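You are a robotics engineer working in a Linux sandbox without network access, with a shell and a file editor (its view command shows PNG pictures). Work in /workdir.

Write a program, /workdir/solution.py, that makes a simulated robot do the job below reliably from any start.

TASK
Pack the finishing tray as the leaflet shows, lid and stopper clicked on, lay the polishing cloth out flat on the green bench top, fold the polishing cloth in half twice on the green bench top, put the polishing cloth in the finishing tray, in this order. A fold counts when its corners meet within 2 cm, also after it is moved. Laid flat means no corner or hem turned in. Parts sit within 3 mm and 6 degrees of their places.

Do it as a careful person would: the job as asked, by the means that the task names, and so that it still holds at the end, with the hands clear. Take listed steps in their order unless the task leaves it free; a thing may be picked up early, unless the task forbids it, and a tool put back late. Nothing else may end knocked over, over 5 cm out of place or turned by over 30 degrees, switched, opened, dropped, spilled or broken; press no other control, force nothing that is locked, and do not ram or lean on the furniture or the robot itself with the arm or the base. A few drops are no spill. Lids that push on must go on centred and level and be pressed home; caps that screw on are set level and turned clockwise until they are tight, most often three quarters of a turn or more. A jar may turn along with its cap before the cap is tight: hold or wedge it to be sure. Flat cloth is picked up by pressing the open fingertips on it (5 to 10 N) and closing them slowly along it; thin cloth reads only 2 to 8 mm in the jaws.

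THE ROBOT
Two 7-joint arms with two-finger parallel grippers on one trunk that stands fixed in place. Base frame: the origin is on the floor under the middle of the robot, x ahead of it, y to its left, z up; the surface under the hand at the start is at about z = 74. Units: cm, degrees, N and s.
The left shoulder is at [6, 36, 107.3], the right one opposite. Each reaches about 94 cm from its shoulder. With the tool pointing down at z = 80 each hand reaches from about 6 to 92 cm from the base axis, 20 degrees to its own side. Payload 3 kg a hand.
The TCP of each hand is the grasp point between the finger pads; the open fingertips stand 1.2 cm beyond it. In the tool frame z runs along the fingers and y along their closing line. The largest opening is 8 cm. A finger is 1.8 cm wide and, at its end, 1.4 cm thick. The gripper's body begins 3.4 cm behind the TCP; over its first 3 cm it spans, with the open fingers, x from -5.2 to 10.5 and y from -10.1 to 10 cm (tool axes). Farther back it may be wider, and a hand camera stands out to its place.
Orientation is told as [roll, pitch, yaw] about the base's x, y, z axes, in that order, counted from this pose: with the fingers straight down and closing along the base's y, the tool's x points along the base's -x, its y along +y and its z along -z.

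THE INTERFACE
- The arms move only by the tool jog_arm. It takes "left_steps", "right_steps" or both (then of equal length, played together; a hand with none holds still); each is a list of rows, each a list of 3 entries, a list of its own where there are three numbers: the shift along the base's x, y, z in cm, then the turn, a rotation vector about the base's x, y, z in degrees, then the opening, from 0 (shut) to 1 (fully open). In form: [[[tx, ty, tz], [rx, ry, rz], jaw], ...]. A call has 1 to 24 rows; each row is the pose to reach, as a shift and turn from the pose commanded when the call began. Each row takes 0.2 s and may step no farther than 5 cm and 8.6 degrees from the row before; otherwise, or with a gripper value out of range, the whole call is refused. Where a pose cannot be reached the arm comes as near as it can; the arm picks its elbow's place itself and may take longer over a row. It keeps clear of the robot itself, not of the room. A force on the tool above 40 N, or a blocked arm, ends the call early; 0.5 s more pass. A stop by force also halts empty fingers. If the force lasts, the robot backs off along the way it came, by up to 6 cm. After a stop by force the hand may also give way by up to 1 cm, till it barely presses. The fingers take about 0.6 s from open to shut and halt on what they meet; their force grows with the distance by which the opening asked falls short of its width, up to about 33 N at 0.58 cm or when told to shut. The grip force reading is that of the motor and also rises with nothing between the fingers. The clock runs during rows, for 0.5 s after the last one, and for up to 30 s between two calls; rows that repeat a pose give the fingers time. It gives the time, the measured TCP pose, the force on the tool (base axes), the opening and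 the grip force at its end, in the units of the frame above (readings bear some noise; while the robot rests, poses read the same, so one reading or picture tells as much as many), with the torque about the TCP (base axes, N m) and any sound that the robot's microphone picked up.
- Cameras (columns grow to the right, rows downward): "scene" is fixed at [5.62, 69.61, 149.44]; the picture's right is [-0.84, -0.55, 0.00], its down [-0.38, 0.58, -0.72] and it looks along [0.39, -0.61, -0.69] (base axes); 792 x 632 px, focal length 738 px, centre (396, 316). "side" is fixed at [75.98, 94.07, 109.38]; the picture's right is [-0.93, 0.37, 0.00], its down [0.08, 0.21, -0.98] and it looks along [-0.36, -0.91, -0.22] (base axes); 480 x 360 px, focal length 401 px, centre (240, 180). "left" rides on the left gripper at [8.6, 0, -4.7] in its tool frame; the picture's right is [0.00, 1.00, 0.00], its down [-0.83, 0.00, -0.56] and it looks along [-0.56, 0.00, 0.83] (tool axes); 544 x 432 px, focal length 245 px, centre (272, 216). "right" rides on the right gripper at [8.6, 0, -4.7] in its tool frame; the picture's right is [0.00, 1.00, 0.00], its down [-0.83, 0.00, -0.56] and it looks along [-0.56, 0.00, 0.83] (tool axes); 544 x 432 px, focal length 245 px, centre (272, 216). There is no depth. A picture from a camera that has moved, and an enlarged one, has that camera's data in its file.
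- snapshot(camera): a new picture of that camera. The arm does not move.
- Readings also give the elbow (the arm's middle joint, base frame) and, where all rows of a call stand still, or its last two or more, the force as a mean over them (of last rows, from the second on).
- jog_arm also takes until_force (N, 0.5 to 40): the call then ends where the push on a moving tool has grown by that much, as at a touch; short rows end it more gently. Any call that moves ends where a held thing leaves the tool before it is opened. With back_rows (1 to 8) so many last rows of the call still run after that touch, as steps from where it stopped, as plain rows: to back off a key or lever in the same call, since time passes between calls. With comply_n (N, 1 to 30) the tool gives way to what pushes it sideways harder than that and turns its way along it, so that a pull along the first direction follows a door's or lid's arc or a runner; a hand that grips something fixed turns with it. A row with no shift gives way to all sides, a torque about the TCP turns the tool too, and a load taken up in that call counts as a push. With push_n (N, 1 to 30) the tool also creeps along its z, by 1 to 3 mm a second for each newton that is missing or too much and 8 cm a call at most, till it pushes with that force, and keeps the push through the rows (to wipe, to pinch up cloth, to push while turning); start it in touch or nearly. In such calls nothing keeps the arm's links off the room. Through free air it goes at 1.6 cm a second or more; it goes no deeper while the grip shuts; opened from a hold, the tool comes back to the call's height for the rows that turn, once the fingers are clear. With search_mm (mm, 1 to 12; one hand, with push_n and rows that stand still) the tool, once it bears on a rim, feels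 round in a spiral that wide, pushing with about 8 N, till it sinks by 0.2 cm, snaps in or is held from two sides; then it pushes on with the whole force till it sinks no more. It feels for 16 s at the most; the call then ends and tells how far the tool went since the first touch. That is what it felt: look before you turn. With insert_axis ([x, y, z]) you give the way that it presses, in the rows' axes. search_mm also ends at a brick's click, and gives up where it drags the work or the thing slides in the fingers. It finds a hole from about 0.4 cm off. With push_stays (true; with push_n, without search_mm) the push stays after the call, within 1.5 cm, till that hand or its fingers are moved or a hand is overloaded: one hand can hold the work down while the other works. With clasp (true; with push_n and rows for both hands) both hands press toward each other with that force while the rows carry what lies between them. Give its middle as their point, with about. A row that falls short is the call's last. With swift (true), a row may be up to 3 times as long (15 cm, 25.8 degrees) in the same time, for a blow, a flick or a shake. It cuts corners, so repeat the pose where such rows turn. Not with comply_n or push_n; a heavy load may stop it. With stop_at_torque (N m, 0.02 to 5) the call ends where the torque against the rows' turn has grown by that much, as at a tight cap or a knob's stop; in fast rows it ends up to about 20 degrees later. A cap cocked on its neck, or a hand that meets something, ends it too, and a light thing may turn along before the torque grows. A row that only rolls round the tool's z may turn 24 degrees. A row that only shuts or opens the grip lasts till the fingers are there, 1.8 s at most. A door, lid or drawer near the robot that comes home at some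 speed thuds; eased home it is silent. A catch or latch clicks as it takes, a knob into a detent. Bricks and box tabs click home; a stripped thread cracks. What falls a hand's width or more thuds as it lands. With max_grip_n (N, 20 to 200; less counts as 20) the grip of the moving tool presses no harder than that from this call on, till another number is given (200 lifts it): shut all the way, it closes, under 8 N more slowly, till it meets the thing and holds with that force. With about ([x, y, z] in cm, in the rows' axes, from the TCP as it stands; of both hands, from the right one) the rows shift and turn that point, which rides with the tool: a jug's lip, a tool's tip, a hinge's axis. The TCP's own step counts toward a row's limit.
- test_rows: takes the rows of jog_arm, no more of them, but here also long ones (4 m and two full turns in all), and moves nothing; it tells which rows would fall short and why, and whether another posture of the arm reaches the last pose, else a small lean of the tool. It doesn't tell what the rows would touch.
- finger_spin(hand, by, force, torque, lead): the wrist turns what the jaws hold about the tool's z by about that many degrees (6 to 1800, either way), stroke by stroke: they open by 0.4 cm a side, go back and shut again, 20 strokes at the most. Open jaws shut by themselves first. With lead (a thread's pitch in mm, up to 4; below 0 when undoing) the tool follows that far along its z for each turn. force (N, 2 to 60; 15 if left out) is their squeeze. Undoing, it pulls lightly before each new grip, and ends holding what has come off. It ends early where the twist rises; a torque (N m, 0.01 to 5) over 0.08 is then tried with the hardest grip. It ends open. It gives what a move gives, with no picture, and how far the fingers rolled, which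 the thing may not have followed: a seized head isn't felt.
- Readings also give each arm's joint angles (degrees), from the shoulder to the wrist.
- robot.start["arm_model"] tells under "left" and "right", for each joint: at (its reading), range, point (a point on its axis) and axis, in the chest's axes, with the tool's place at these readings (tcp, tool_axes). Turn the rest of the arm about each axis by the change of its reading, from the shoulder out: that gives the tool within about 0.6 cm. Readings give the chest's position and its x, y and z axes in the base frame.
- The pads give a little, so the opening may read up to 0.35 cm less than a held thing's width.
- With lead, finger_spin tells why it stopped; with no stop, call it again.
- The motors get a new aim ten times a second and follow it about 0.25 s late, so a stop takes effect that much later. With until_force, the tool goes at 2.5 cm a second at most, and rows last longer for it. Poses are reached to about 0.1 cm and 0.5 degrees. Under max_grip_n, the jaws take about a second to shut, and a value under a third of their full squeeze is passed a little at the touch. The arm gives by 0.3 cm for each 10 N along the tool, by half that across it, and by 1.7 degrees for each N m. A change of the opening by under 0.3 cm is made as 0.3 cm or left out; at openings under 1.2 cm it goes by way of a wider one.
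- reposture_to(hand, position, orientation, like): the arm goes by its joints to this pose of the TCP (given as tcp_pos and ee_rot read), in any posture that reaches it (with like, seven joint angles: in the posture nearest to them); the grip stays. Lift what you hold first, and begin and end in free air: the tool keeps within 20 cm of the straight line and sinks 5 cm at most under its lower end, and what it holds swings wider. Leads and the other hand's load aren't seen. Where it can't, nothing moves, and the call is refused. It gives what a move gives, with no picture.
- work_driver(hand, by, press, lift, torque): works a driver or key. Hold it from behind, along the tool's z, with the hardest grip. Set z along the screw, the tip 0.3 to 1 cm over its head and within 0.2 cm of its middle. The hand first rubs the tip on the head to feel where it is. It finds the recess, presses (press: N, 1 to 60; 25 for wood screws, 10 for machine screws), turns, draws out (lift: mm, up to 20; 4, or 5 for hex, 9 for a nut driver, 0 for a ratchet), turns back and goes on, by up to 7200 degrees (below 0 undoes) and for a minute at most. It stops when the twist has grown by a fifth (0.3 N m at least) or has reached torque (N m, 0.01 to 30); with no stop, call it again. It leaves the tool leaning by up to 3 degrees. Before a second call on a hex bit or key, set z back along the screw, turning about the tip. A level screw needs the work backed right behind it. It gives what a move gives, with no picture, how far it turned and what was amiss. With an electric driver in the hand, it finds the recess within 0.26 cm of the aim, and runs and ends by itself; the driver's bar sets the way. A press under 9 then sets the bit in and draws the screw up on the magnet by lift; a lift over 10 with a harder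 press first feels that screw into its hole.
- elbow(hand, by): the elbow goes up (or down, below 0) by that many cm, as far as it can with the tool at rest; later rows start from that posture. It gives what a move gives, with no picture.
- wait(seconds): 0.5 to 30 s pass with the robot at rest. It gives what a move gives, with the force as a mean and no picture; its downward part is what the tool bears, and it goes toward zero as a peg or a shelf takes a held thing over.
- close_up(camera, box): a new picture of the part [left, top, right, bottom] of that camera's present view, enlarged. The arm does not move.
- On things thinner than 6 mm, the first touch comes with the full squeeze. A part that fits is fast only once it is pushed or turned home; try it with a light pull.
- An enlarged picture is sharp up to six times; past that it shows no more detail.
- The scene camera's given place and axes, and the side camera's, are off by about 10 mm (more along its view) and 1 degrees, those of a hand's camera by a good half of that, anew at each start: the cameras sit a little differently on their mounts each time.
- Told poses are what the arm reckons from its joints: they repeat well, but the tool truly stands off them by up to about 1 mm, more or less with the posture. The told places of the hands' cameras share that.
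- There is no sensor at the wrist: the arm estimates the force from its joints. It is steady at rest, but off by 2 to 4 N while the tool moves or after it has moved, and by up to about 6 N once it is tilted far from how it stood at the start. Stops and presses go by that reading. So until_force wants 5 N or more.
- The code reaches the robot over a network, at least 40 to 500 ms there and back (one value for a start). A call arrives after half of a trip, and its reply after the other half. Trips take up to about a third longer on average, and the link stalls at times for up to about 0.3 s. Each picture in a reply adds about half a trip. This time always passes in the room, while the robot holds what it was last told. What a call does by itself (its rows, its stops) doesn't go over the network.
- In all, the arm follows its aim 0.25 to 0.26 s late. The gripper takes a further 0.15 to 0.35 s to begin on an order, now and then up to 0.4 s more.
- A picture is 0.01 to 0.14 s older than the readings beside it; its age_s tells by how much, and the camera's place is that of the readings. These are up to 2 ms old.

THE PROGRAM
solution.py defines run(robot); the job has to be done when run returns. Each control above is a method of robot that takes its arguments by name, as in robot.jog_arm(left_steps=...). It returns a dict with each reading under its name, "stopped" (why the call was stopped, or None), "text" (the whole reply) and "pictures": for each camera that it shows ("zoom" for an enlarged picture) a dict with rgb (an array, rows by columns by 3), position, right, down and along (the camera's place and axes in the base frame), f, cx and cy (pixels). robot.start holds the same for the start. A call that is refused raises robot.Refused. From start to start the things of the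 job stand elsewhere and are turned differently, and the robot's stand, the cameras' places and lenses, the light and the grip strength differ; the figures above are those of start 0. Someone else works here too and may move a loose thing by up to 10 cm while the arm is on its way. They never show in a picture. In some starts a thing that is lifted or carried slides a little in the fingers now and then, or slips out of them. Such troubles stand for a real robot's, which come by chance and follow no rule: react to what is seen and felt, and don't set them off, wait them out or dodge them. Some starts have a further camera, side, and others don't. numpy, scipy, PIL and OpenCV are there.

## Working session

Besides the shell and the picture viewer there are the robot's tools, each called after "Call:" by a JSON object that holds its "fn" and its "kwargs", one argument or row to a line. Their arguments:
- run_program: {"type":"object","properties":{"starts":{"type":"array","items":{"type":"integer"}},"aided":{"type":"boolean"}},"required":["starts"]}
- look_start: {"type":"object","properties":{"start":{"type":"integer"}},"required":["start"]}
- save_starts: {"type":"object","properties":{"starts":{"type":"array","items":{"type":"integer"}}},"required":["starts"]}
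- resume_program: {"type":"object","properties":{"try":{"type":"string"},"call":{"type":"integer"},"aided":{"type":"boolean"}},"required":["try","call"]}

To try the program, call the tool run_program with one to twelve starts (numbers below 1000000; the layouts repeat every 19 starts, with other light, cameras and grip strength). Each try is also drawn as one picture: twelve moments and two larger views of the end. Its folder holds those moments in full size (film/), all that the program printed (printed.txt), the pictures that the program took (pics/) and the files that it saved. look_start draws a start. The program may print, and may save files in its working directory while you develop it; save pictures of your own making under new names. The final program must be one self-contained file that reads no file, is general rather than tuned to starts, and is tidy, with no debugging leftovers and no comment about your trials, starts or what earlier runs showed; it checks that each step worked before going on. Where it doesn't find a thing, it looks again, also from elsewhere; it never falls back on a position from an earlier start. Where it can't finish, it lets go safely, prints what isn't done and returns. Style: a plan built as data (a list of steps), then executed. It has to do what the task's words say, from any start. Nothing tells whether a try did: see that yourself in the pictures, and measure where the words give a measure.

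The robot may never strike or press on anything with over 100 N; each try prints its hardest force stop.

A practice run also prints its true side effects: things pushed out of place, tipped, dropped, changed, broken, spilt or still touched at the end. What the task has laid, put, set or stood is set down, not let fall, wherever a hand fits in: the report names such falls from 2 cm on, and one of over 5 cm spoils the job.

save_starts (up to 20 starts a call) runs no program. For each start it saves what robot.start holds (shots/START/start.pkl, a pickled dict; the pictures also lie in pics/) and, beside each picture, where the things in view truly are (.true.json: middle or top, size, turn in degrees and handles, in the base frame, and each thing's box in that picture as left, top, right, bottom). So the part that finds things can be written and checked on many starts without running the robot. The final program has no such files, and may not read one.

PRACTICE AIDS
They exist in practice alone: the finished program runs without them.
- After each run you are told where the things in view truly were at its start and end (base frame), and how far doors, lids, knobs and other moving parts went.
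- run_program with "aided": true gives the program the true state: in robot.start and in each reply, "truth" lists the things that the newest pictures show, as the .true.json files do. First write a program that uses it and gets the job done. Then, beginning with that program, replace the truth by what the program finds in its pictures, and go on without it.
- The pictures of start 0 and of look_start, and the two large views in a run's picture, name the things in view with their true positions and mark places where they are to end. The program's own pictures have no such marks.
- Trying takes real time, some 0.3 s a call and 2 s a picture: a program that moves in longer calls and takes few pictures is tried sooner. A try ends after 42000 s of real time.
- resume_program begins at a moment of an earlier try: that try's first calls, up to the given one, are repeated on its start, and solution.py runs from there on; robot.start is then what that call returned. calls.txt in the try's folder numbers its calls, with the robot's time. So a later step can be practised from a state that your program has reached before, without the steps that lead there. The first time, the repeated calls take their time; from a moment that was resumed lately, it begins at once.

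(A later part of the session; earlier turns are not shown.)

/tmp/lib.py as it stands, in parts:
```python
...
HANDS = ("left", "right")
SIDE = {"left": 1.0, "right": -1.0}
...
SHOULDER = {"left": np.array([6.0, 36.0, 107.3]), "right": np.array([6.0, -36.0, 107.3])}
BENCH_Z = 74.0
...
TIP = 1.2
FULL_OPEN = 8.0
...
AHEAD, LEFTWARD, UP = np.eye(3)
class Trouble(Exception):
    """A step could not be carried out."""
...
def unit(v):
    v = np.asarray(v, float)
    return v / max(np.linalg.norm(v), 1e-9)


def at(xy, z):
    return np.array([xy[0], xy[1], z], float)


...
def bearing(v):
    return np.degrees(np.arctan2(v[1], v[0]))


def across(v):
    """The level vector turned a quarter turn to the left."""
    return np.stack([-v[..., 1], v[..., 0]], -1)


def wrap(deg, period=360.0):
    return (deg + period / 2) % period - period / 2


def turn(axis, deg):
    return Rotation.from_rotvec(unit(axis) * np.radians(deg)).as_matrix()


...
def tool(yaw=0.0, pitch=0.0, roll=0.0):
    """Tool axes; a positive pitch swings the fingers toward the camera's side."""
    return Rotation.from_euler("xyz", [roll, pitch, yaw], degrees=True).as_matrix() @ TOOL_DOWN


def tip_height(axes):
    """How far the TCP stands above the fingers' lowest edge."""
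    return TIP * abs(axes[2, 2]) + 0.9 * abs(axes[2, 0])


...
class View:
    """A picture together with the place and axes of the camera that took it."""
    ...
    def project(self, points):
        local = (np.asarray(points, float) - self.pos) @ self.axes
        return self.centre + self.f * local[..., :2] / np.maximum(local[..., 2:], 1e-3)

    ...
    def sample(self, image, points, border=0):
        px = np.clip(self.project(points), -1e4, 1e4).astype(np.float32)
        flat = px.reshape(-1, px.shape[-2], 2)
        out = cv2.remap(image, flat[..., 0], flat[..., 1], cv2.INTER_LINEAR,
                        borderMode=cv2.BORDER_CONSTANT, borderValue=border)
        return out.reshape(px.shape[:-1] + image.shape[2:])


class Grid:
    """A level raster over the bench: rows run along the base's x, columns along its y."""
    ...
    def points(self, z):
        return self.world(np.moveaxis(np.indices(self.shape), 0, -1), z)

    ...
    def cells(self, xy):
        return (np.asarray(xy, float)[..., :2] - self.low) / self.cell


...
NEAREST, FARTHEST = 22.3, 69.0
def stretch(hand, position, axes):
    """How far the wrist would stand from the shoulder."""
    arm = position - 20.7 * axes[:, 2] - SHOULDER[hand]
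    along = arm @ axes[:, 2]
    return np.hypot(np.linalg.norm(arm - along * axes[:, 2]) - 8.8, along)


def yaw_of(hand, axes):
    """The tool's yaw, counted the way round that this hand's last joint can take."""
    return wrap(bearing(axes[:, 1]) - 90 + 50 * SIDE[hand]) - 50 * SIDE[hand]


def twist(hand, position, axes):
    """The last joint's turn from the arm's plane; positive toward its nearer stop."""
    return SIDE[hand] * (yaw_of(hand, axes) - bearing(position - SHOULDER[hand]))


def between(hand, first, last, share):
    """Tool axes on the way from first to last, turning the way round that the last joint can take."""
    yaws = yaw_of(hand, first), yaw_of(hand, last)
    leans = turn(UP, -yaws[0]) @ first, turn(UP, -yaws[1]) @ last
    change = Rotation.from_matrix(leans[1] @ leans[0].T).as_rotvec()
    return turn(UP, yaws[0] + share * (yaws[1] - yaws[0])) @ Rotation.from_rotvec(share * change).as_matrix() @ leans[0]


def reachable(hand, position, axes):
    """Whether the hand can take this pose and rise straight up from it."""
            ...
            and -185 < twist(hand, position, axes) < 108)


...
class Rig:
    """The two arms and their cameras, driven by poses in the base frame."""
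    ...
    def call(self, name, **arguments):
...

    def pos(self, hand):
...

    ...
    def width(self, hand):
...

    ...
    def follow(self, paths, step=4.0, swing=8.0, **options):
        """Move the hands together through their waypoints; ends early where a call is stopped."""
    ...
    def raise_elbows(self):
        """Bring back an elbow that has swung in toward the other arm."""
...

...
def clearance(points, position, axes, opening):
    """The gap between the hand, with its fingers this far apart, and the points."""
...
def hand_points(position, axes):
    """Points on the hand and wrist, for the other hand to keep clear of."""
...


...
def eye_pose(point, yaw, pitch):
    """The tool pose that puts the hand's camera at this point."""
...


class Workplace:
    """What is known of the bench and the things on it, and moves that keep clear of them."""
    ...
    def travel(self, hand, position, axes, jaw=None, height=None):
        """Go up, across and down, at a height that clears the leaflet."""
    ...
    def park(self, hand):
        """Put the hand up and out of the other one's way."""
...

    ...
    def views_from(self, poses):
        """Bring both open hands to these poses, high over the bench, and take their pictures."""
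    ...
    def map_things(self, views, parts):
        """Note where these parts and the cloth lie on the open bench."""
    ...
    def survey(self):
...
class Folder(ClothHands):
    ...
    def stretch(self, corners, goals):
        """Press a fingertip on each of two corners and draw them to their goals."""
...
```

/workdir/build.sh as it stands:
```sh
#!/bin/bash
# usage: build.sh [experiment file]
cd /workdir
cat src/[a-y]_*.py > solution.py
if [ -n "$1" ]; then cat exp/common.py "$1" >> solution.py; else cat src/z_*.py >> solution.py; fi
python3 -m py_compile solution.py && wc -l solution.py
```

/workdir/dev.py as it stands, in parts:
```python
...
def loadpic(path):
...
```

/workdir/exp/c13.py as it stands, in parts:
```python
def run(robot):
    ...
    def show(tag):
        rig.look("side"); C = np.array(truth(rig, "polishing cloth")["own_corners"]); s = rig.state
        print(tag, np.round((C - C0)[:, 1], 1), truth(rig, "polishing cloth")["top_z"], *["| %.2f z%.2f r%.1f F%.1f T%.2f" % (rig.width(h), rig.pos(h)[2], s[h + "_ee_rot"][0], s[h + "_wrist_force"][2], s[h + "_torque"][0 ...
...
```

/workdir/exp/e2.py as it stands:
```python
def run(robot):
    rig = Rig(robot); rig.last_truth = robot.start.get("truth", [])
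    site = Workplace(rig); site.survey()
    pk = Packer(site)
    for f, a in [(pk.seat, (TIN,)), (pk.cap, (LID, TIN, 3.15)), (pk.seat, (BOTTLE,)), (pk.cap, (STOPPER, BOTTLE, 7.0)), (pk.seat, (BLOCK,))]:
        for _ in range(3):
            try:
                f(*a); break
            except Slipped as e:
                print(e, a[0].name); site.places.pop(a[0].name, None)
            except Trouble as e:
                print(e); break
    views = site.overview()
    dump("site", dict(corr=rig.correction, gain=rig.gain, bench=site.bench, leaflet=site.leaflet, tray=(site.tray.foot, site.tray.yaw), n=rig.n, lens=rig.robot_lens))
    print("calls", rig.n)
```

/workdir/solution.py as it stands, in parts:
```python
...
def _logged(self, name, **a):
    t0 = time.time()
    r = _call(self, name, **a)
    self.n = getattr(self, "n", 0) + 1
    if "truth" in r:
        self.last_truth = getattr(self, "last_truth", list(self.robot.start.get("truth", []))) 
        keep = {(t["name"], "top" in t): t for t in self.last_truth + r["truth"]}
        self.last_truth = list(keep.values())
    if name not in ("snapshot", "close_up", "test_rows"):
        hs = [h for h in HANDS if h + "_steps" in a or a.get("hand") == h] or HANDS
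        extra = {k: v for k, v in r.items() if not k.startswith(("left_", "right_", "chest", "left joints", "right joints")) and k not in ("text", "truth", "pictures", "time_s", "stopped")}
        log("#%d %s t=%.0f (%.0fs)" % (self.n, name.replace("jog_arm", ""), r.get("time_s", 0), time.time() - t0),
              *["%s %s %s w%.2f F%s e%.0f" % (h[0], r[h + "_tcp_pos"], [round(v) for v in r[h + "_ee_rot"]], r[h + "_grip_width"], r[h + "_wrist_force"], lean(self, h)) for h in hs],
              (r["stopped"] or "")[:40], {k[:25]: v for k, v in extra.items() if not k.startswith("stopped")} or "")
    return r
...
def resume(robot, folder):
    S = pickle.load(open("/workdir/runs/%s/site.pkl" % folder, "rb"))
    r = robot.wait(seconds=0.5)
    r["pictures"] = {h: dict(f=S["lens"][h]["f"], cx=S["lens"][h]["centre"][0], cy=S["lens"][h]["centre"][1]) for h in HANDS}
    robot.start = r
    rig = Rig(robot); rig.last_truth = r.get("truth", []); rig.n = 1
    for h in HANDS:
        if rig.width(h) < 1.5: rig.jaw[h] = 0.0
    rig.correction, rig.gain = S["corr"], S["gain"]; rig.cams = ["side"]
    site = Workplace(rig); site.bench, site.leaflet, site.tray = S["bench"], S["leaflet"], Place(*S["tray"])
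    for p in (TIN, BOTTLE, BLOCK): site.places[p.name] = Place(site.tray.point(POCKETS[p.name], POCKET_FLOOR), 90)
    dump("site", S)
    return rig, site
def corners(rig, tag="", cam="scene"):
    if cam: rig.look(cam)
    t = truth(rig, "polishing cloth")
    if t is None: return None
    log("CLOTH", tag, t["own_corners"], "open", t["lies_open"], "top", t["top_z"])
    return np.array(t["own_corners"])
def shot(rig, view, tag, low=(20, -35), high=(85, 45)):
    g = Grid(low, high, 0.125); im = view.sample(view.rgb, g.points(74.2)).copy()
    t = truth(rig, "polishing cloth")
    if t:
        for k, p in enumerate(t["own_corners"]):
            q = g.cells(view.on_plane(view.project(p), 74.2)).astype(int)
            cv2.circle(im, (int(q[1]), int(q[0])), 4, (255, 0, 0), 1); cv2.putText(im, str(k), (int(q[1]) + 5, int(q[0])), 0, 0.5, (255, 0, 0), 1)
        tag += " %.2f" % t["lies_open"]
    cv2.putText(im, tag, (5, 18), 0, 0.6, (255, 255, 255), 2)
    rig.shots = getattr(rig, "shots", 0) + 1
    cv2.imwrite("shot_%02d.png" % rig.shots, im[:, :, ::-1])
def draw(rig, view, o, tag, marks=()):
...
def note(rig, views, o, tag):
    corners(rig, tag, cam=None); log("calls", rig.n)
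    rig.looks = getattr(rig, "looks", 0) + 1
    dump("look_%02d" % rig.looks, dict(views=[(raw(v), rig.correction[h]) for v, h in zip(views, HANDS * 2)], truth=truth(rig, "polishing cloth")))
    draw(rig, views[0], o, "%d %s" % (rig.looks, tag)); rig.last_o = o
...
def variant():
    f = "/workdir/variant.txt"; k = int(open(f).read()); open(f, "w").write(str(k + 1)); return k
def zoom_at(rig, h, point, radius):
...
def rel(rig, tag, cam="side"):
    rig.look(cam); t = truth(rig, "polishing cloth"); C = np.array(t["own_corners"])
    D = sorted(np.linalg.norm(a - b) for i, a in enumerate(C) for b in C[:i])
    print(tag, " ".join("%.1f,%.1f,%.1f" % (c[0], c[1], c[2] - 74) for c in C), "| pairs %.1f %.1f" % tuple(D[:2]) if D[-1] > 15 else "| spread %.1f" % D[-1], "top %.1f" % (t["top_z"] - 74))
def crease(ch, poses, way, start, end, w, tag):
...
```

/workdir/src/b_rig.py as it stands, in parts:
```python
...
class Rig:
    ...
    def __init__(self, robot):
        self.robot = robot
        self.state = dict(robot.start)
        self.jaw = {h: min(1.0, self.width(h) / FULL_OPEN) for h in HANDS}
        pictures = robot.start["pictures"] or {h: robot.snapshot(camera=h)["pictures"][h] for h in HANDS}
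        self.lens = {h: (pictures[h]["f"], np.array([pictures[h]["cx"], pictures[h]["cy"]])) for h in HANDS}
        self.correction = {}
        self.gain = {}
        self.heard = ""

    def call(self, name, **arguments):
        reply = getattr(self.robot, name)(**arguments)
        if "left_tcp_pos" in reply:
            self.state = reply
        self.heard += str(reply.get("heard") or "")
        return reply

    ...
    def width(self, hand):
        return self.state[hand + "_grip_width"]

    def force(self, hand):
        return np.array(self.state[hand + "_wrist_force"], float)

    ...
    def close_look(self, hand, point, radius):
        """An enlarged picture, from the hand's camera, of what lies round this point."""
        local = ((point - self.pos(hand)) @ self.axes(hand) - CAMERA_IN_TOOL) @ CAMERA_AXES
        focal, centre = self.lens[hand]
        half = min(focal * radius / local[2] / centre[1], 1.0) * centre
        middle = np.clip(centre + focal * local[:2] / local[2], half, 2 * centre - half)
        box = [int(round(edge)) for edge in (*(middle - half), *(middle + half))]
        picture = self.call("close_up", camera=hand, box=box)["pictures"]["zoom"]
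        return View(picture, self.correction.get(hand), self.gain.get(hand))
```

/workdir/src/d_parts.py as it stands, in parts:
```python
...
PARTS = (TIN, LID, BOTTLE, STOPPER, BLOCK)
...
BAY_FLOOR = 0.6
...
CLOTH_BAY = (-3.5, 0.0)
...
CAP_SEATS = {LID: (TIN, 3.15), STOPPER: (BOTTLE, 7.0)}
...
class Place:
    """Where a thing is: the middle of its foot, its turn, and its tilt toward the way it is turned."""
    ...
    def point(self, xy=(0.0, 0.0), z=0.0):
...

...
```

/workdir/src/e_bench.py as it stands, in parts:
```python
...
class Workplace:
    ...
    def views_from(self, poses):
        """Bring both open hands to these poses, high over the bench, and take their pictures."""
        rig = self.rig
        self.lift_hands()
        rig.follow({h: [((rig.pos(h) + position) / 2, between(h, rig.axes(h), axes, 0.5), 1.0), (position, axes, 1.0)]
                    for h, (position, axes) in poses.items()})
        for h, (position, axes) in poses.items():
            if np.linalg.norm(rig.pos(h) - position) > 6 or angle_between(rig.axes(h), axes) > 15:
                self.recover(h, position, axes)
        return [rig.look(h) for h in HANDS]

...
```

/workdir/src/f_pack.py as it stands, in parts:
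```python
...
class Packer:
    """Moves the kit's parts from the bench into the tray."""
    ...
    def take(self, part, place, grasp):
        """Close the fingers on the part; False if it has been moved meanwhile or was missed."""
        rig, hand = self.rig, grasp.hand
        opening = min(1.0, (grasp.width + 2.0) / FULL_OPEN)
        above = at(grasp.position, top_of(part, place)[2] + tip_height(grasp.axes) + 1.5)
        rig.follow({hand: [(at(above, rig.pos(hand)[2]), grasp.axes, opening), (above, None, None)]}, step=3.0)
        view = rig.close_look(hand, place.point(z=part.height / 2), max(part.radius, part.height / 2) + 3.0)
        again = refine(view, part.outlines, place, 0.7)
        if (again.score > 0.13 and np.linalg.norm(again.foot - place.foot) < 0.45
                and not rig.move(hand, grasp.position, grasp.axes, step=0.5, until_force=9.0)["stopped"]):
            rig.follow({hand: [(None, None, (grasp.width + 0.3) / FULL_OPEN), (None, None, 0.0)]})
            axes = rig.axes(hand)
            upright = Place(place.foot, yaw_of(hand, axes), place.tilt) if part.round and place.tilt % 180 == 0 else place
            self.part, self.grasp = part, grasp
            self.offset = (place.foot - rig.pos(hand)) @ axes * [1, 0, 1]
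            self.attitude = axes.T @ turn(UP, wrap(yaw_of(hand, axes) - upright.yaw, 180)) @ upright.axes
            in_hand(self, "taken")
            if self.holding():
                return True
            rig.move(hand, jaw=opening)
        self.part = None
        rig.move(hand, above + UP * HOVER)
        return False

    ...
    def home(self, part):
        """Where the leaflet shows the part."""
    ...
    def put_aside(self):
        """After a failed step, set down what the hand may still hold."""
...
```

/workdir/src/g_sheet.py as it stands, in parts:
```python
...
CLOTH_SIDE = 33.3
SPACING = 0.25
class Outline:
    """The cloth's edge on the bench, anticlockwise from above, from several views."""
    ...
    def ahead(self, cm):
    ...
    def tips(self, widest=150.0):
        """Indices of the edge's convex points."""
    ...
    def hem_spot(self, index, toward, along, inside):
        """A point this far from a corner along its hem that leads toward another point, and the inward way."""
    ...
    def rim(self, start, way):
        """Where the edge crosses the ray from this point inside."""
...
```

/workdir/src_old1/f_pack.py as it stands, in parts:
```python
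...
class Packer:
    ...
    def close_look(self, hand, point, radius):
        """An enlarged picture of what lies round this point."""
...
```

```bash
cd /workdir && python3 - <<'E'
def sub(path, old, new, count=1):
    s=open(path).read(); assert old in s, (path, old[:60]); open(path,'w').write(s.replace(old,new,count))
sub('src/f_pack.py','''            upright = Place(place.foot, yaw_of(hand, axes), place.tilt) if part.round and place.tilt % 180 == 0 else place
''','''            yaw = yaw_of(hand, axes)
            flipped = place.tilt % 180 and abs(wrap(yaw - place.yaw)) > 90
''')
sub('src/f_pack.py','''axes.T @ turn(UP, wrap(yaw_of(hand, axes) - upright.yaw, 180)) @ upright.axes''','''axes.T @ Place(place.foot, yaw + 180 * bool(flipped), place.tilt).axes''')
E
cat > src/h_cloth.py <<'E'


# ---------------------------------------------------------------- handling the cloth

PINCH_OPENING = 4.6
CORNER_OPENING = 4.0
PRESS = 0.38
HEM_ALONG, HEM_INSIDE = 4.2, 1.1


class ClothHands:
    """Looking at the cloth, pinching it up and laying it down."""

    def __init__(self, site):
        self.site, self.rig = site, site.rig
        self.where = None

    @property
    def front(self):
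        return self.site.bench[0][0]

    @property
    def back(self):
        return self.site.leaflet[:, 0].min()

    @property
    def middle(self):
        return np.array([(self.front + self.back) / 2, max(0.0, self.site.tray.foot[1] + 38)])

    def look(self, tag=""):
        """The cloth's outline from four pictures."""
        site = self.site
        if self.where is None:
            self.where = site.heap[:, :2].mean(0) if len(site.heap) else self.middle
            site.heap = np.zeros((0, 3))
        x, y = min(self.where[0], 56.0), float(np.clip(self.where[1], -8, 14))
        views = [view for back, z, pitch in ((0, 119, 21), (18, 117, -2)) for view in site.views_from(
            {h: eye_pose([max(x - back, 22), y + 18 * SIDE[h], z], 0, pitch) for h in HANDS})]
        outline = Outline(views, site)
        self.where = outline.centre
        note(self.rig, views, outline, tag)
        return outline

    def pinches(self, hand, xy, inward, swivel=70, opening=PINCH_OPENING):
        """Poses for a pinch here as (cost, position, axes), best first; the ridge runs along inward."""
        obstacles, found = self.site.obstacles(), []
        obstacles = obstacles[np.linalg.norm(obstacles[:, :2] - xy, axis=1) < 45]
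        for off in (0, 20, -20, 45, -45, 70, -70, 180, 160, -160, 135, -135):
            for pitch in (0, 15, 30, -15):
                axes = tool(bearing(inward) + off, pitch)
                position = at(xy, BENCH_Z + 0.1 + tip_height(axes))
                if (abs(wrap(off, 180)) <= swivel and reachable(hand, position, axes)
                        and clearance(obstacles, position, axes, opening) > 0.8):
                    cost = abs(wrap(off, 180)) / 30 + abs(pitch) / 15 + abs(twist(hand, position, axes) + 10) / 120
                    found.append((cost, position, axes))
        return sorted(found, key=lambda pinch: pinch[0])

    def pinch_pair(self, first, second, opening=PINCH_OPENING):
        """Poses for both hands at these two (point, inward) spots, or None."""
        best = (np.inf, None)
        for left, right in ((first, second), (second, first)):
            lead = unit(left[0] - right[0])[1]
            if lead < -0.2:
                continue
            others = self.pinches("right", *right, opening=opening)[:16]
            for a in self.pinches("left", *left, opening=opening)[:16]:
                for b in others:
                    if a[0] + b[0] - lead < best[0] and clearance(hand_points(*a[1:]), *b[1:], opening) > 3.0:
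                        best = (a[0] + b[0] - lead, {"left": a[1:], "right": b[1:]})
        return best[1]

    def touch(self, poses, opening):
        """Set the fingertips down on the cloth; whether they got to their places."""
        rig, jaw, legs = self.rig, opening / FULL_OPEN, {}
        mark(rig, poses)
        for h, (position, axes) in poses.items():
            wide = at(position[:2] + [-3, 6 * SIDE[h] * (len(poses) - 1)], 101.0)
            legs[h] = [((rig.pos(h) + wide) / 2, between(h, rig.axes(h), axes, 0.5), jaw), (wide, axes, jaw),
                       (at(position, 85.0), axes, jaw)]
        rig.follow(legs)
        rig.raise_elbows()
        rig.follow({h: [(position + UP * 1.2, axes, None)] for h, (position, axes) in poses.items()}, step=2.0)
        for h, (position, axes) in poses.items():
            if np.linalg.norm((rig.pos(h) - position)[:2]) > 1.0:
                return False
            rig.move(h, position - UP * 0.5, axes, step=0.25, until_force=6.0)
        return True

    def pinch(self, poses, opening=PINCH_OPENING):
        """Press the open fingertips on the cloth and close them along it; whether every hand holds it."""
        rig, jaw = self.rig, opening / FULL_OPEN
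        if not self.touch(poses, opening):
            return False
        closing = [jaw] * 3 + list(np.interp(np.arange(1, 13), [0, 4, 12], [jaw, jaw - 0.17, 0])) + [0.0] * 2
        rig.follow({h: [(at(position, rig.pos(h)[2] - PRESS), axes, j) for j in closing]
                    for h, (position, axes) in poses.items()})
        rig.follow({h: [(rig.pos(h) + UP * 3, None, 0.0)] for h in poses}, step=1.5)
        rel(rig, "pinched %s" % [rig.width(h) for h in poses])
        return all(self.holds(h) for h in poses)

    def holds(self, hand):
        return 0.08 < self.rig.width(hand) < 1.8

    def release(self, hands=HANDS, opening=PINCH_OPENING):
        rig, jaw = self.rig, opening / FULL_OPEN
        rig.follow({h: [(None, None, jaw / 2), (None, None, jaw), (None, None, jaw), (None, None, jaw),
                        (rig.pos(h) + UP * 8, None, None)] for h in hands}, step=2.0)

    def trail(self, outline):
        """Lift the cloth by a tip and draw it far along the bench, so that its lowest corner trails."""
        rig, site = self.rig, self.site
        angles = outline.angles()
        for index in sorted(outline.tips(170.0), key=lambda i: angles[i]):
            inward = outline.inward(index)
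            options = self.pinches("left", outline.edge[index] + 2.5 * inward, inward)
            if options:
                break
        else:
            raise Trouble("no edge of the cloth is within reach")
        site.park("right")
        if not self.pinch({"left": options[0][1:]}):
            return self.release(["left"])
        x = float(np.clip(self.back - 17, 39, 52))
        start, end = np.array([x, site.tray.foot[1] + 15, 118.0]), np.array([x, site.bench[1][1] - 4, 76.5])
        axes = tool(-90, -35)
        while stretch("left", start, axes) > FARTHEST - 2:
            start[1] += 1.0
        here = rig.pos("left")
        rig.follow({"left": [(at((here + [x, here[1], 0]) / 2, 100), None, None),
                             (np.array([x, min(here[1], 20), 118]), between("left", rig.axes("left"), tool(-90), 0.5), None),
                             (start, axes, None)]}, step=3.0)
        rig.follow({"left": [(start + [0, 14, -6], None, None), (end + [0, -8, 2], tool(-90), None), (end, None, None)]},
                   step=3.0)
        self.release(["left"])
        self.where = end[:2] - [0, 22]

    def pull_taut(self):
        """Move the hands apart until the cloth pulls; their distance."""
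        rig = self.rig
        while np.linalg.norm(rig.pos("left") - rig.pos("right")) < 1.45 * CLOTH_SIDE:
            apart = {h: [(rig.pos(h) + [0, 3.0 * SIDE[h], 0], None, None)] for h in HANDS}
            if rig.follow(apart, step=0.2, until_force=5.0)["stopped"] or not all(map(self.holds, HANDS)):
                break
        return np.linalg.norm(rig.pos("left") - rig.pos("right"))

    def hang(self):
        """Lift the cloth in both hands and pull it taut; the distance between the hands."""
        rig = self.rig
        held = {h: rig.pos(h) for h in HANDS}
        centre, span = (held["left"] + held["right"]) / 2, held["left"] - held["right"]
        spin, gap = wrap(90 - bearing(span)), np.linalg.norm(span)
        top = at(self.middle, 112.0)
        yaws = {h: SIDE[h] * np.clip(SIDE[h] * (yaw_of(h, rig.axes(h)) + spin), -185, 30) for h in HANDS}
        rig.follow({h: [(at((centre + top) / 2 + turn(UP, spin / 2) @ (held[h] - centre), 96),
                         turn(UP, spin / 2) @ rig.axes(h), None),
                        (top + [0, SIDE[h] * gap / 2, 0], tool(yaws[h]), None)] for h in HANDS}, step=2.5)
        rig.raise_elbows()
        gap = self.pull_taut()
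        rel(rig, "hang gap %.1f" % gap, picture=True)
        return gap - 0.9

    def lay(self, gap, profile):
        """Carry the hanging cloth along (x, height) points, leaning the hands as their reach needs."""
        rig, obstacles, paths = self.rig, self.site.obstacles(), {}
        for h in HANDS:
            upright, paths[h] = tool(yaw_of(h, rig.axes(h))), []
            for x, height in profile:
                position = np.array([x, self.middle[1] + SIDE[h] * gap / 2, BENCH_Z + TIP + height])
                leans = [turn(LEFTWARD, a) @ upright for a in (0, 10, -10, 20, -20, 30, 40)]
                axes = next((a for a in leans if stretch(h, position, a) > NEAREST + 1.5
                             and clearance(obstacles, position, a, PINCH_OPENING) > 0.8), upright)
                paths[h].append((position, axes, None))
        rig.follow({h: paths[h][:1] for h in HANDS}, step=2.0)
        rig.call("wait", seconds=1.5)
        rig.follow({h: paths[h][1:] for h in HANDS}, step=2.5)
        self.where = self.middle

    def lay_toward(self, gap):
        start, end = self.back - 2, self.front + 5
        self.lay(gap, [(start, 34), (start - 8, 29), (start - 17, 20), (end + 2, 4), (end, 1)])
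        self.release()

    def lay_away(self, gap):
        """Lay the cloth with its held hem at the back, and wipe the held corners outward on to the bench."""
        rig = self.rig
        start, end = self.front - 5, self.back - 5
        self.lay(gap, [(start, 32), (start + 8, 24), (start + 18, 14), (start + 27, 5), (end - 2, 3.5)])
        low = {h: at(rig.pos(h), BENCH_Z + 0.6 + tip_height(rig.axes(h))) for h in HANDS}
        rig.follow({h: [(low[h] + [1, -2 * SIDE[h], 0], None, None), (low[h] + [2, 0, 0], None, None)] for h in HANDS},
                   step=0.7)
        for h in HANDS:
            rig.move(h, rig.pos(h) - UP, step=0.25, until_force=5.0)
        widths = [*np.linspace(0, CORNER_OPENING + 0.6, 7), CORNER_OPENING + 0.6]
        rig.follow({h: [(rig.pos(h) + [0, SIDE[h] * 0.4 * w, -0.1], None, w / FULL_OPEN) for w in widths] for h in HANDS})
        rig.follow({h: [(rig.pos(h) + UP * 8, None, None)] for h in HANDS}, step=1.5)

    def corner_pair(self, outline):
        """Pinch poses at two neighbouring corners, or None."""
        found, likeness = [], outline.corners()
        for i, a in likeness.items():
            for j, b in likeness.items():
                gap = np.linalg.norm(outline.edge[i] - outline.edge[j])
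                if i < j and min(a, b) > 0.45 and 0.85 < gap / CLOTH_SIDE < 1.05:
                    found.append((a * b - abs(gap / CLOTH_SIDE - 1) + (outline.edge[i] + outline.edge[j])[0] / 500, i, j))
        for _, i, j in sorted(found, reverse=True):
            spots = [(*outline.hem_spot(a, outline.edge[b], HEM_ALONG, HEM_INSIDE), 0) for a, b in ((i, j), (j, i))]
            poses = self.pinch_pair(*spots)
            if poses:
                return poses
        return None

    def corner_and_hem(self, outline):
        """Pinch poses at a corner and far along one of its hems, or None."""
        found = [(a * outline.run(i, way), i, way) for i, a in outline.corners().items() for way in (1, -1)
                 if a > 0.45 and outline.run(i, way) > 13]
        for _, i, way in sorted(found, reverse=True):
            j = (i + way * int((outline.run(i, way) - 2.5) / SPACING)) % len(outline.edge)
            inward = across(unit(outline.ahead(1.5)[j] - outline.ahead(-1.5)[j]))
            poses = self.pinch_pair((outline.edge[i] + 4.0 * outline.inward(i), outline.inward(i)),
                                    (outline.edge[j] + 1.6 * inward, inward))
            if poses:
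                return poses
        return None

    def smooth(self, outline):
        """Press a fingertip on each corner of the slackest hem and draw them out; whether that could be done."""
        rig, quad = self.rig, outline.quad()
        sides = np.linalg.norm(np.roll(quad, -1, 0) - quad, axis=1)
        first = 1 if sides[1] < sides[3] + 0.5 else 3
        corners, fixed = quad[[first, (first + 1) % 4]], quad[[first - 1, (first + 2) % 4]]
        along = unit(fixed[1] - fixed[0])
        inward = across(along)
        goals = fixed.mean(0) - inward * (CLOTH_SIDE + 0.4) + np.outer([-1, 1], along) * (CLOTH_SIDE / 2 + 0.4)
        spots = [(corner + 1.3 * inward + 1.5 * way * along, inward, 20) for corner, way in zip(corners, (1, -1))]
        poses = self.pinch_pair(*spots, opening=0.0)
        if poses is None or not self.touch(poses, 0.0):
            return False
        paths = {}
        for h, (position, axes) in poses.items():
            k = int(np.argmin([np.linalg.norm(spot[0] - position[:2]) for spot in spots]))
            low = rig.pos(h)[2] - 0.12
            paths[h] = [(at(position, low), axes, None), (at(position[:2] + goals[k] - corners[k], low), None, None)]
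        rig.follow(paths, step=0.4)
        rig.follow({h: [(rig.pos(h) + UP * 6, None, None)] for h in HANDS}, step=1.5)
        return True

    def spread(self, rounds=9):
        """Work the cloth open until it lies flat; its outline."""
        move = ""
        for _ in range(rounds):
            outline = self.look(move)
            if outline.is_flat():
                return outline
            if outline.is_open() and move != "smooth" and self.smooth(outline):
                move = "smooth"
                continue
            pair = self.corner_pair(outline)
            poses = pair or self.corner_and_hem(outline)
            if poses is None:
                move = "trail"
                self.trail(outline)
            elif not self.pinch(poses, CORNER_OPENING if pair else PINCH_OPENING):
                move = "miss"
                self.release()
            elif pair:
                move = "away"
                self.lay_away(self.hang())
            else:
                move = "toward"
                self.lay_toward(self.hang())
        outline = self.look(move)
        if not outline.is_flat():
            raise Trouble("the cloth does not lie flat")
        return outline
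E
cat >> src/g_sheet.py <<'E'

    def misfit(self, length, width):
        """How far the worst of the four corners is from that of a rectangle, long from near to far."""
        quad = self.quad()
        quad -= quad.mean(0)
        ideal = np.array([[-1, -1], [1, -1], [1, 1], [-1, 1]]) * [length / 2, width / 2]
        spin = np.degrees(np.arctan2(np.sum(across(ideal) * quad), np.sum(ideal * quad)))
        return np.linalg.norm(quad - ideal @ turn(UP, spin)[:2, :2].T, axis=1).max()

    def is_flat(self):
        return self.area > 0.965 * CLOTH_SIDE ** 2 and self.misfit(CLOTH_SIDE, CLOTH_SIDE) < 0.9

    def is_open(self):
        """Whether all four corners lie out, though there may be slack between them."""
        sharp = np.array([self.edge[i] for i, likeness in self.corners().items() if likeness > 0.5]).reshape(-1, 2)
        return (self.area > 0.85 * CLOTH_SIDE ** 2
                and all(np.linalg.norm(sharp - corner, axis=1).min(initial=9) < 1.0 for corner in self.quad()))
E
cat > src/i_fold.py <<'E'


# ---------------------------------------------------------------- folding the cloth

CREASE_INSIDE = 1.3
DRAG = 27.0


class Folder(ClothHands):
    """Folds the flat cloth along lifted creases and draws it into the tray."""

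    def leaned(self, hand, position, axes, line):
        """The axes, leaned about this line as far as the arm's reach needs."""
        leans = [turn(line, a) @ axes for a in (0, 10, -10, 20, -20, 30, -30, 40, -40)]
        return next((a for a in leans if stretch(hand, position, a) > NEAREST + 1.5), axes)

    def crease(self, outline, ends, way, landing, opening, pitch):
        """Pinch a ridge between the left and the right hand's end, lift it, and lay both halves down behind it."""
        rig, line, poses = self.rig, unit(ends[0] - ends[1]), {}
        for h in HANDS:
            axes = tool(bearing(-SIDE[h] * line), pitch)
            spot = outline.rim(np.mean(ends, 0), SIDE[h] * line) - CREASE_INSIDE * SIDE[h] * line
            poses[h] = (at(spot, BENCH_Z + 0.1 + tip_height(axes)), axes)
        if not self.pinch(poses, opening):
            self.release()
            raise Trouble("the crease could not be pinched up")
        centre, spin = (poses["left"][0] + poses["right"][0]) / 2, turn(UP, wrap(bearing(way) + 90 - bearing(line), 180))
        hang = CLOTH_SIDE / 2 - opening / 2

        def path(profile, jaw=None):
            legs = {h: [at(landing - back * way, position[2] + height) + spin @ at(position - centre, 0)
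                        for back, height in profile] for h, (position, _) in poses.items()}
            return {h: [(p, self.leaned(h, p, spin @ poses[h][1], at(across(way), 0)), jaw) for p in legs[h]] for h in HANDS}

        rig.follow({h: [(poses[h][0] + UP * (hang - 2), None, None)] + path([(DRAG, hang + 2)])[h] for h in HANDS}, step=2.0)
        rig.call("wait", seconds=1.0)
        rel(rig, "hang", picture=True)
        rig.follow(path([(DRAG - 2, hang + 0.5), (DRAG - 12, hang - 3.5), (DRAG - 18, hang / 2 - 1), (2, 1.2), (0, 0.6)]), step=1.6)
        rel(rig, "end")
        rig.follow(path([(-1.2, 0.6)] * 3, 2.6 / FULL_OPEN), step=0.4)
        rig.follow(path([(-1.2, 9)]), step=1.5)
        self.where = landing - 7 * way

    def fold_once(self, outline, opening=4.3):
        corners, bay = outline.quad(), self.site.tray.point(CLOTH_BAY)
        self.crease(outline, [corners[[2, 3]].mean(0), corners[[0, 1]].mean(0)], np.array([1.0, 0.0]),
                    np.array([bay[0] + 6.5, self.middle[1]]), opening, 0.0)
        return self.look("fold1")

    def fold_again(self, outline, opening=5.6):
        corners, bay = outline.quad(), self.site.tray.point(CLOTH_BAY)
        self.crease(outline, [corners[[1, 2]].mean(0), corners[[0, 3]].mean(0)], np.array([0.0, -1.0]),
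                    np.array([bay[0], self.middle[1] - 12]), opening, -15.0)
        return self.look("fold2")

    def stow(self, outline, inside=1.5, z=0.9, w=7.0):
        rig, site, way = self.rig, self.site, np.array([0.0, -1.0])
        site.park("left")
        bay = site.tray.point(CLOTH_BAY, BAY_FLOOR + TIP)
        grip = at(outline.rim(outline.centre, way) - inside * way, BENCH_Z + TIP + z)
        site.travel("right", grip + UP * 5, tool(), w / FULL_OPEN)
        rig.move("right", grip, step=1.0)
        rig.follow({"right": [(None, None, j) for j in list(np.linspace(w / 8, 0, 10)[1:]) + [0, 0]]})
        rel(rig, "shut %.2f" % rig.width("right"))
        rig.follow({"right": [(grip + [0, -2, 1], None, None), (bay + [0, 16, 4.5], None, None), (bay + [0, 6, 4.0], None, None)]}, step=1.5)
        rig.follow({"right": [(bay + [0, -4, 2.5], None, None), (bay + [0, -6.5, 1.0], None, None)]}, step=1.5)
        self.release(["right"], opening=3.0)
        rig.move("right", bay + [3, 0, 20], tool(0, 20), 1.0)
        keep(rig, rig.close_look("right", bay, 13), "in")
        rel(rig, "in", "right")
E
cat > exp/common.py <<'E'


import pickle, time, os, traceback
np.set_printoptions(precision=2, suppress=True, linewidth=200)
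def truth(rig, name):
    for t in getattr(rig, "last_truth", [])[::-1]:
        if t["name"] == name and "centre" in t: return {k: v for k, v in t.items() if k not in ("name", "box", "size", "corners")}
_call = Rig.call
def _logged(self, name, **a):
    t0 = time.time()
    r = _call(self, name, **a)
    self.n = getattr(self, "n", 0) + 1
    if "truth" in r:
        old = getattr(self, "last_truth", list(self.robot.start.get("truth", [])))
        self.last_truth = list({(t["name"], "top" in t): t for t in old + r["truth"]}.values())
    if name not in ("snapshot", "close_up", "test_rows"):
        hs = [h for h in HANDS if h + "_steps" in a or a.get("hand") == h] or HANDS
        extra = {k[:25]: v for k, v in r.items() if not k.startswith(("left", "right", "chest", "stop")) and k not in ("text", "truth", "pictures", "time_s")}
        log("#%d %s t=%.0f (%.0fs)" % (self.n, name.replace("jog_arm", ""), r.get("time_s", 0), time.time() - t0),
              *["%s %s %s w%.2f F%s e%.0f" % (h[0], r[h + "_tcp_pos"], [round(v) for v in r[h + "_ee_rot"]], r[h + "_grip_width"], r[h + "_wrist_force"], lean(self, h)) for h in hs],
              (r["stopped"] or "").replace("the force on the tool changed by as much as", "TOUCH")[:75], extra or "")
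    return r
Rig.call = _logged
def lean(rig, h):
    wrist = rig.pos(h) - 20.7 * rig.axes(h)[:, 2] - SHOULDER[h]
    return SIDE[h] * (np.array(rig.state[h + "_elbow"]) - SHOULDER[h])[:2] @ across(unit(wrist[:2]))
def dump(name, obj):
    pickle.dump(obj, open(name + ".pkl", "wb"))
def raw(view):
    return dict(rgb=view.rgb, f=view.f, cx=view.centre[0] + .5, cy=view.centre[1] + .5, position=view.told_pos,
                right=view.told_axes[:, 0], down=view.told_axes[:, 1], along=view.told_axes[:, 2])
_logf = open("log.txt", "a")
def log(*a):
    print(*a, file=_logf, flush=True)
def save_site(site):
    rig = site.rig
    dump("site", dict(corr=rig.correction, gain=rig.gain, bench=site.bench, leaflet=site.leaflet, tray=(site.tray.foot, site.tray.yaw), n=rig.n, lens=rig.lens, side="side" in rig.robot.start["pictures"]))
def resume(robot, folder, packed=PARTS):
    S = pickle.load(open("/workdir/runs/%s/site.pkl" % folder, "rb"))
    r = robot.wait(seconds=0.5)
    L = {h: (v["f"], v["centre"]) if isinstance(v, dict) else v for h, v in S["lens"].items()}
    r["pictures"] = {h: dict(f=L[h][0], cx=L[h][1][0], cy=L[h][1][1]) for h in HANDS}
    if S.get("side", True): r["pictures"]["side"] = None
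    robot.start = r
    rig = Rig(robot); rig.last_truth = r.get("truth", []); rig.n = 1
    for h in HANDS:
        if rig.width(h) < 1.5: rig.jaw[h] = 0.0
    rig.correction, rig.gain = S["corr"], S["gain"]
    site = Workplace(rig); site.bench, site.leaflet, site.tray = S["bench"], S["leaflet"], Place(*S["tray"])
    pk = Packer(site); pk.packed = list(packed)
    for p in packed: site.places[p] = pk.home(p)
    dump("site", S)
    return rig, site, pk
def shot(rig, im):
    rig.shots = getattr(rig, "shots", 0) + 1
    cv2.imwrite("shot_%02d.png" % rig.shots, im[:, :, ::-1])
def draw(rig, view, o, tag):
    g = Grid(o.centre - 26, o.centre + 26, 0.1); im = view.sample(view.rgb, g.points(74.1)).copy()
    P = lambda p: tuple(int(v) for v in g.cells(p)[::-1])
    for p, r in zip(o.edge, o.raised): cv2.circle(im, P(p), 1, (0, 255, 255) if r < 0.35 else (255, 0, 255), -1)
    A = o.angles(); Q = o.corners()
    for i in o.tips(): cv2.putText(im, "%.0f" % A[i] + ("/%.1f" % Q[i] if i in Q else ""), P(o.edge[i]), 0, 0.6, (255, 255, 255), 1)
    t = truth(rig, "polishing cloth")
    if t:
        for k, p in enumerate(t["own_corners"]):
            cv2.circle(im, P(np.array(p)), 7, (255, 0, 0), 2 if p[2] < 74.4 else -1)
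        tag += " %.2f" % t["lies_open"]
    cv2.putText(im, tag + " A%.0f" % o.area, (5, 26), 0, 0.9, (255, 255, 255), 2)
    shot(rig, im); rig.marked = rig.shots
def cloth_line(rig, tag):
    t = truth(rig, "polishing cloth")
    if t is None: return
    C = np.array(t["own_corners"]); D = sorted(np.linalg.norm(a - b) for i, a in enumerate(C) for b in C[:i])
    log("CLOTH #%d" % rig.n, tag, " ".join("%.1f,%.1f,%.1f" % (c[0], c[1], c[2] - 74) for c in C), "| pairs %.1f %.1f" % tuple(D[:2]) if D[-1] > 15 else "| spread %.1f" % D[-1], "top %.1f open %.2f" % (t["top_z"] - 74, t["lies_open"]))
def note(rig, views, o, tag):
    rig.looks = getattr(rig, "looks", 0) + 1
    q = o.quad(); cloth_line(rig, "look%d %s A%.0f sides %s" % (rig.looks, tag, o.area, np.linalg.norm(np.roll(q, -1, 0) - q, axis=1).round(1)))
    dump("look_%02d" % rig.looks, dict(views=[(raw(v), rig.correction[h]) for v, h in zip(views, HANDS * 2)], truth=truth(rig, "polishing cloth"), tag=tag))
    draw(rig, views[0], o, "%d %s" % (rig.looks, tag)); rig.last_o = o
def mark(rig, poses):
    log("poses", [(h, np.round(p, 1), round(yaw_of(h, a)), np.round(a[:, 2], 2)) for h, (p, a) in poses.items()])
    if not hasattr(rig, "last_o"): return
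    f = "shot_%02d.png" % rig.marked; im = cv2.imread(f); g = Grid(rig.last_o.centre - 26, rig.last_o.centre + 26, 0.1)
    for p, a in poses.values():
        ends = [tuple(int(v) for v in g.cells(p + s * 2.3 * a[:, 1])[::-1]) for s in (1, -1)]
        cv2.line(im, *ends, (255, 0, 0), 4)
    cv2.imwrite(f, im)
def variant():
    f = "/workdir/variant.txt"; k = int(open(f).read()); open(f, "w").write(str(k + 1)); return k
def keep(rig, view, tag=""):
    im = view.rgb.copy(); t = truth(rig, "polishing cloth")
    for k, p in enumerate(t["own_corners"] if t else []):
        q = view.project(p).astype(int); cv2.circle(im, (int(q[0]), int(q[1])), 6, (255, 0, 0), 2)
    im = cv2.resize(im, (521, 521), interpolation=cv2.INTER_AREA)
    cv2.putText(im, tag, (5, 28), 0, 0.9, (255, 255, 255), 2)
    shot(rig, im)
def rel(rig, tag, cam=None, picture=False):
    if not getattr(rig, "last_truth", None): return
    view = rig.look(cam or ("side" if "side" in rig.robot.start["pictures"] else "scene"))
    cloth_line(rig, tag)
def in_hand(pk, tag):
    rig = pk.rig; h = pk.grasp.hand
    if not getattr(rig, "last_truth", None): return
    if tag == "taken": rig.close_look(h, rig.pos(h), 5)
    t = truth(rig, pk.part.name)
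    mid = pk.offset + pk.attitude[:, 2] * pk.part.height / 2
    log("inhand", tag, pk.part.name, ((np.array(t["centre"]) - rig.pos(h)) @ rig.axes(h) - mid).round(2), "tilt", t["tilt"], "w", rig.width(h))
def pack_all(site, pk, parts=PARTS):
    for part in parts:
        for _ in range(4):
            try:
                (pk.cap if part in CAP_SEATS else pk.seat)(part); break
            except Trouble as e:
                print(e); log("TROUBLE", e); pk.put_aside()
        else: return False
    return True
E
cat > exp/f1.py <<'E'
def run(robot):
    rig = Rig(robot); rig.last_truth = robot.start.get("truth", [])
    site = Workplace(rig); pk = Packer(site)
    try:
        site.survey(); save_site(site)
        ok = pack_all(site, pk); save_site(site); print("packed", ok, rig.n); log("PACKED", ok, rig.n)
        if not ok: return
        ch = Folder(site)
        o = ch.spread(); print("flat", rig.n)
        o = ch.fold_once(o); o = ch.fold_again(o); ch.stow(o)
    except Exception as e:
        print(traceback.format_exc()[-400:]); log("FAILED", repr(e))
E
./build.sh exp/f1.py && python3 - <<'E'
import sys; sys.path.insert(0,'/workdir')
from dev import *
import time
class R: pass
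for r in ('006_start2','006_start14'):
    S=pickle.load(open(f'runs/{r}/site.pkl','rb'))
    fs=sorted(glob.glob(f'runs/{r}/pics/*left.png')+glob.glob(f'runs/{r}/pics/*right.png'))[-4:]
    views=[View(loadpic(f),S['corr'][h],S['gain'][h]) for f,h in zip(fs,HANDS*2)]
    site=Workplace(None); site.bench, site.leaflet, site.tray = S["bench"], S["leaflet"], Place(*S["tray"])
    t=time.time(); site.map_things(views,PARTS); print({p.name:v.foot for p,v in site.places.items()}, time.time()-t)
E
```

```text
1777 solution.py
{'bottle stopper': array([ 92.  , -44.25,  74.  ])} 1.6072769165039062
{'wax tin': array([61.25, 24.  , 74.  ]), 'wax tin lid': array([ 72.75, -37.5 ,  74.  ]), 'teak oil bottle': array([ 72.25, -46.5 ,  74.  ]), 'bottle stopper': array([ 97.25, -59.25,  74.  ]), 'cork rubbing block': array([ 90.  , -48.75,  74.  ])} 1.5512688159942627
```

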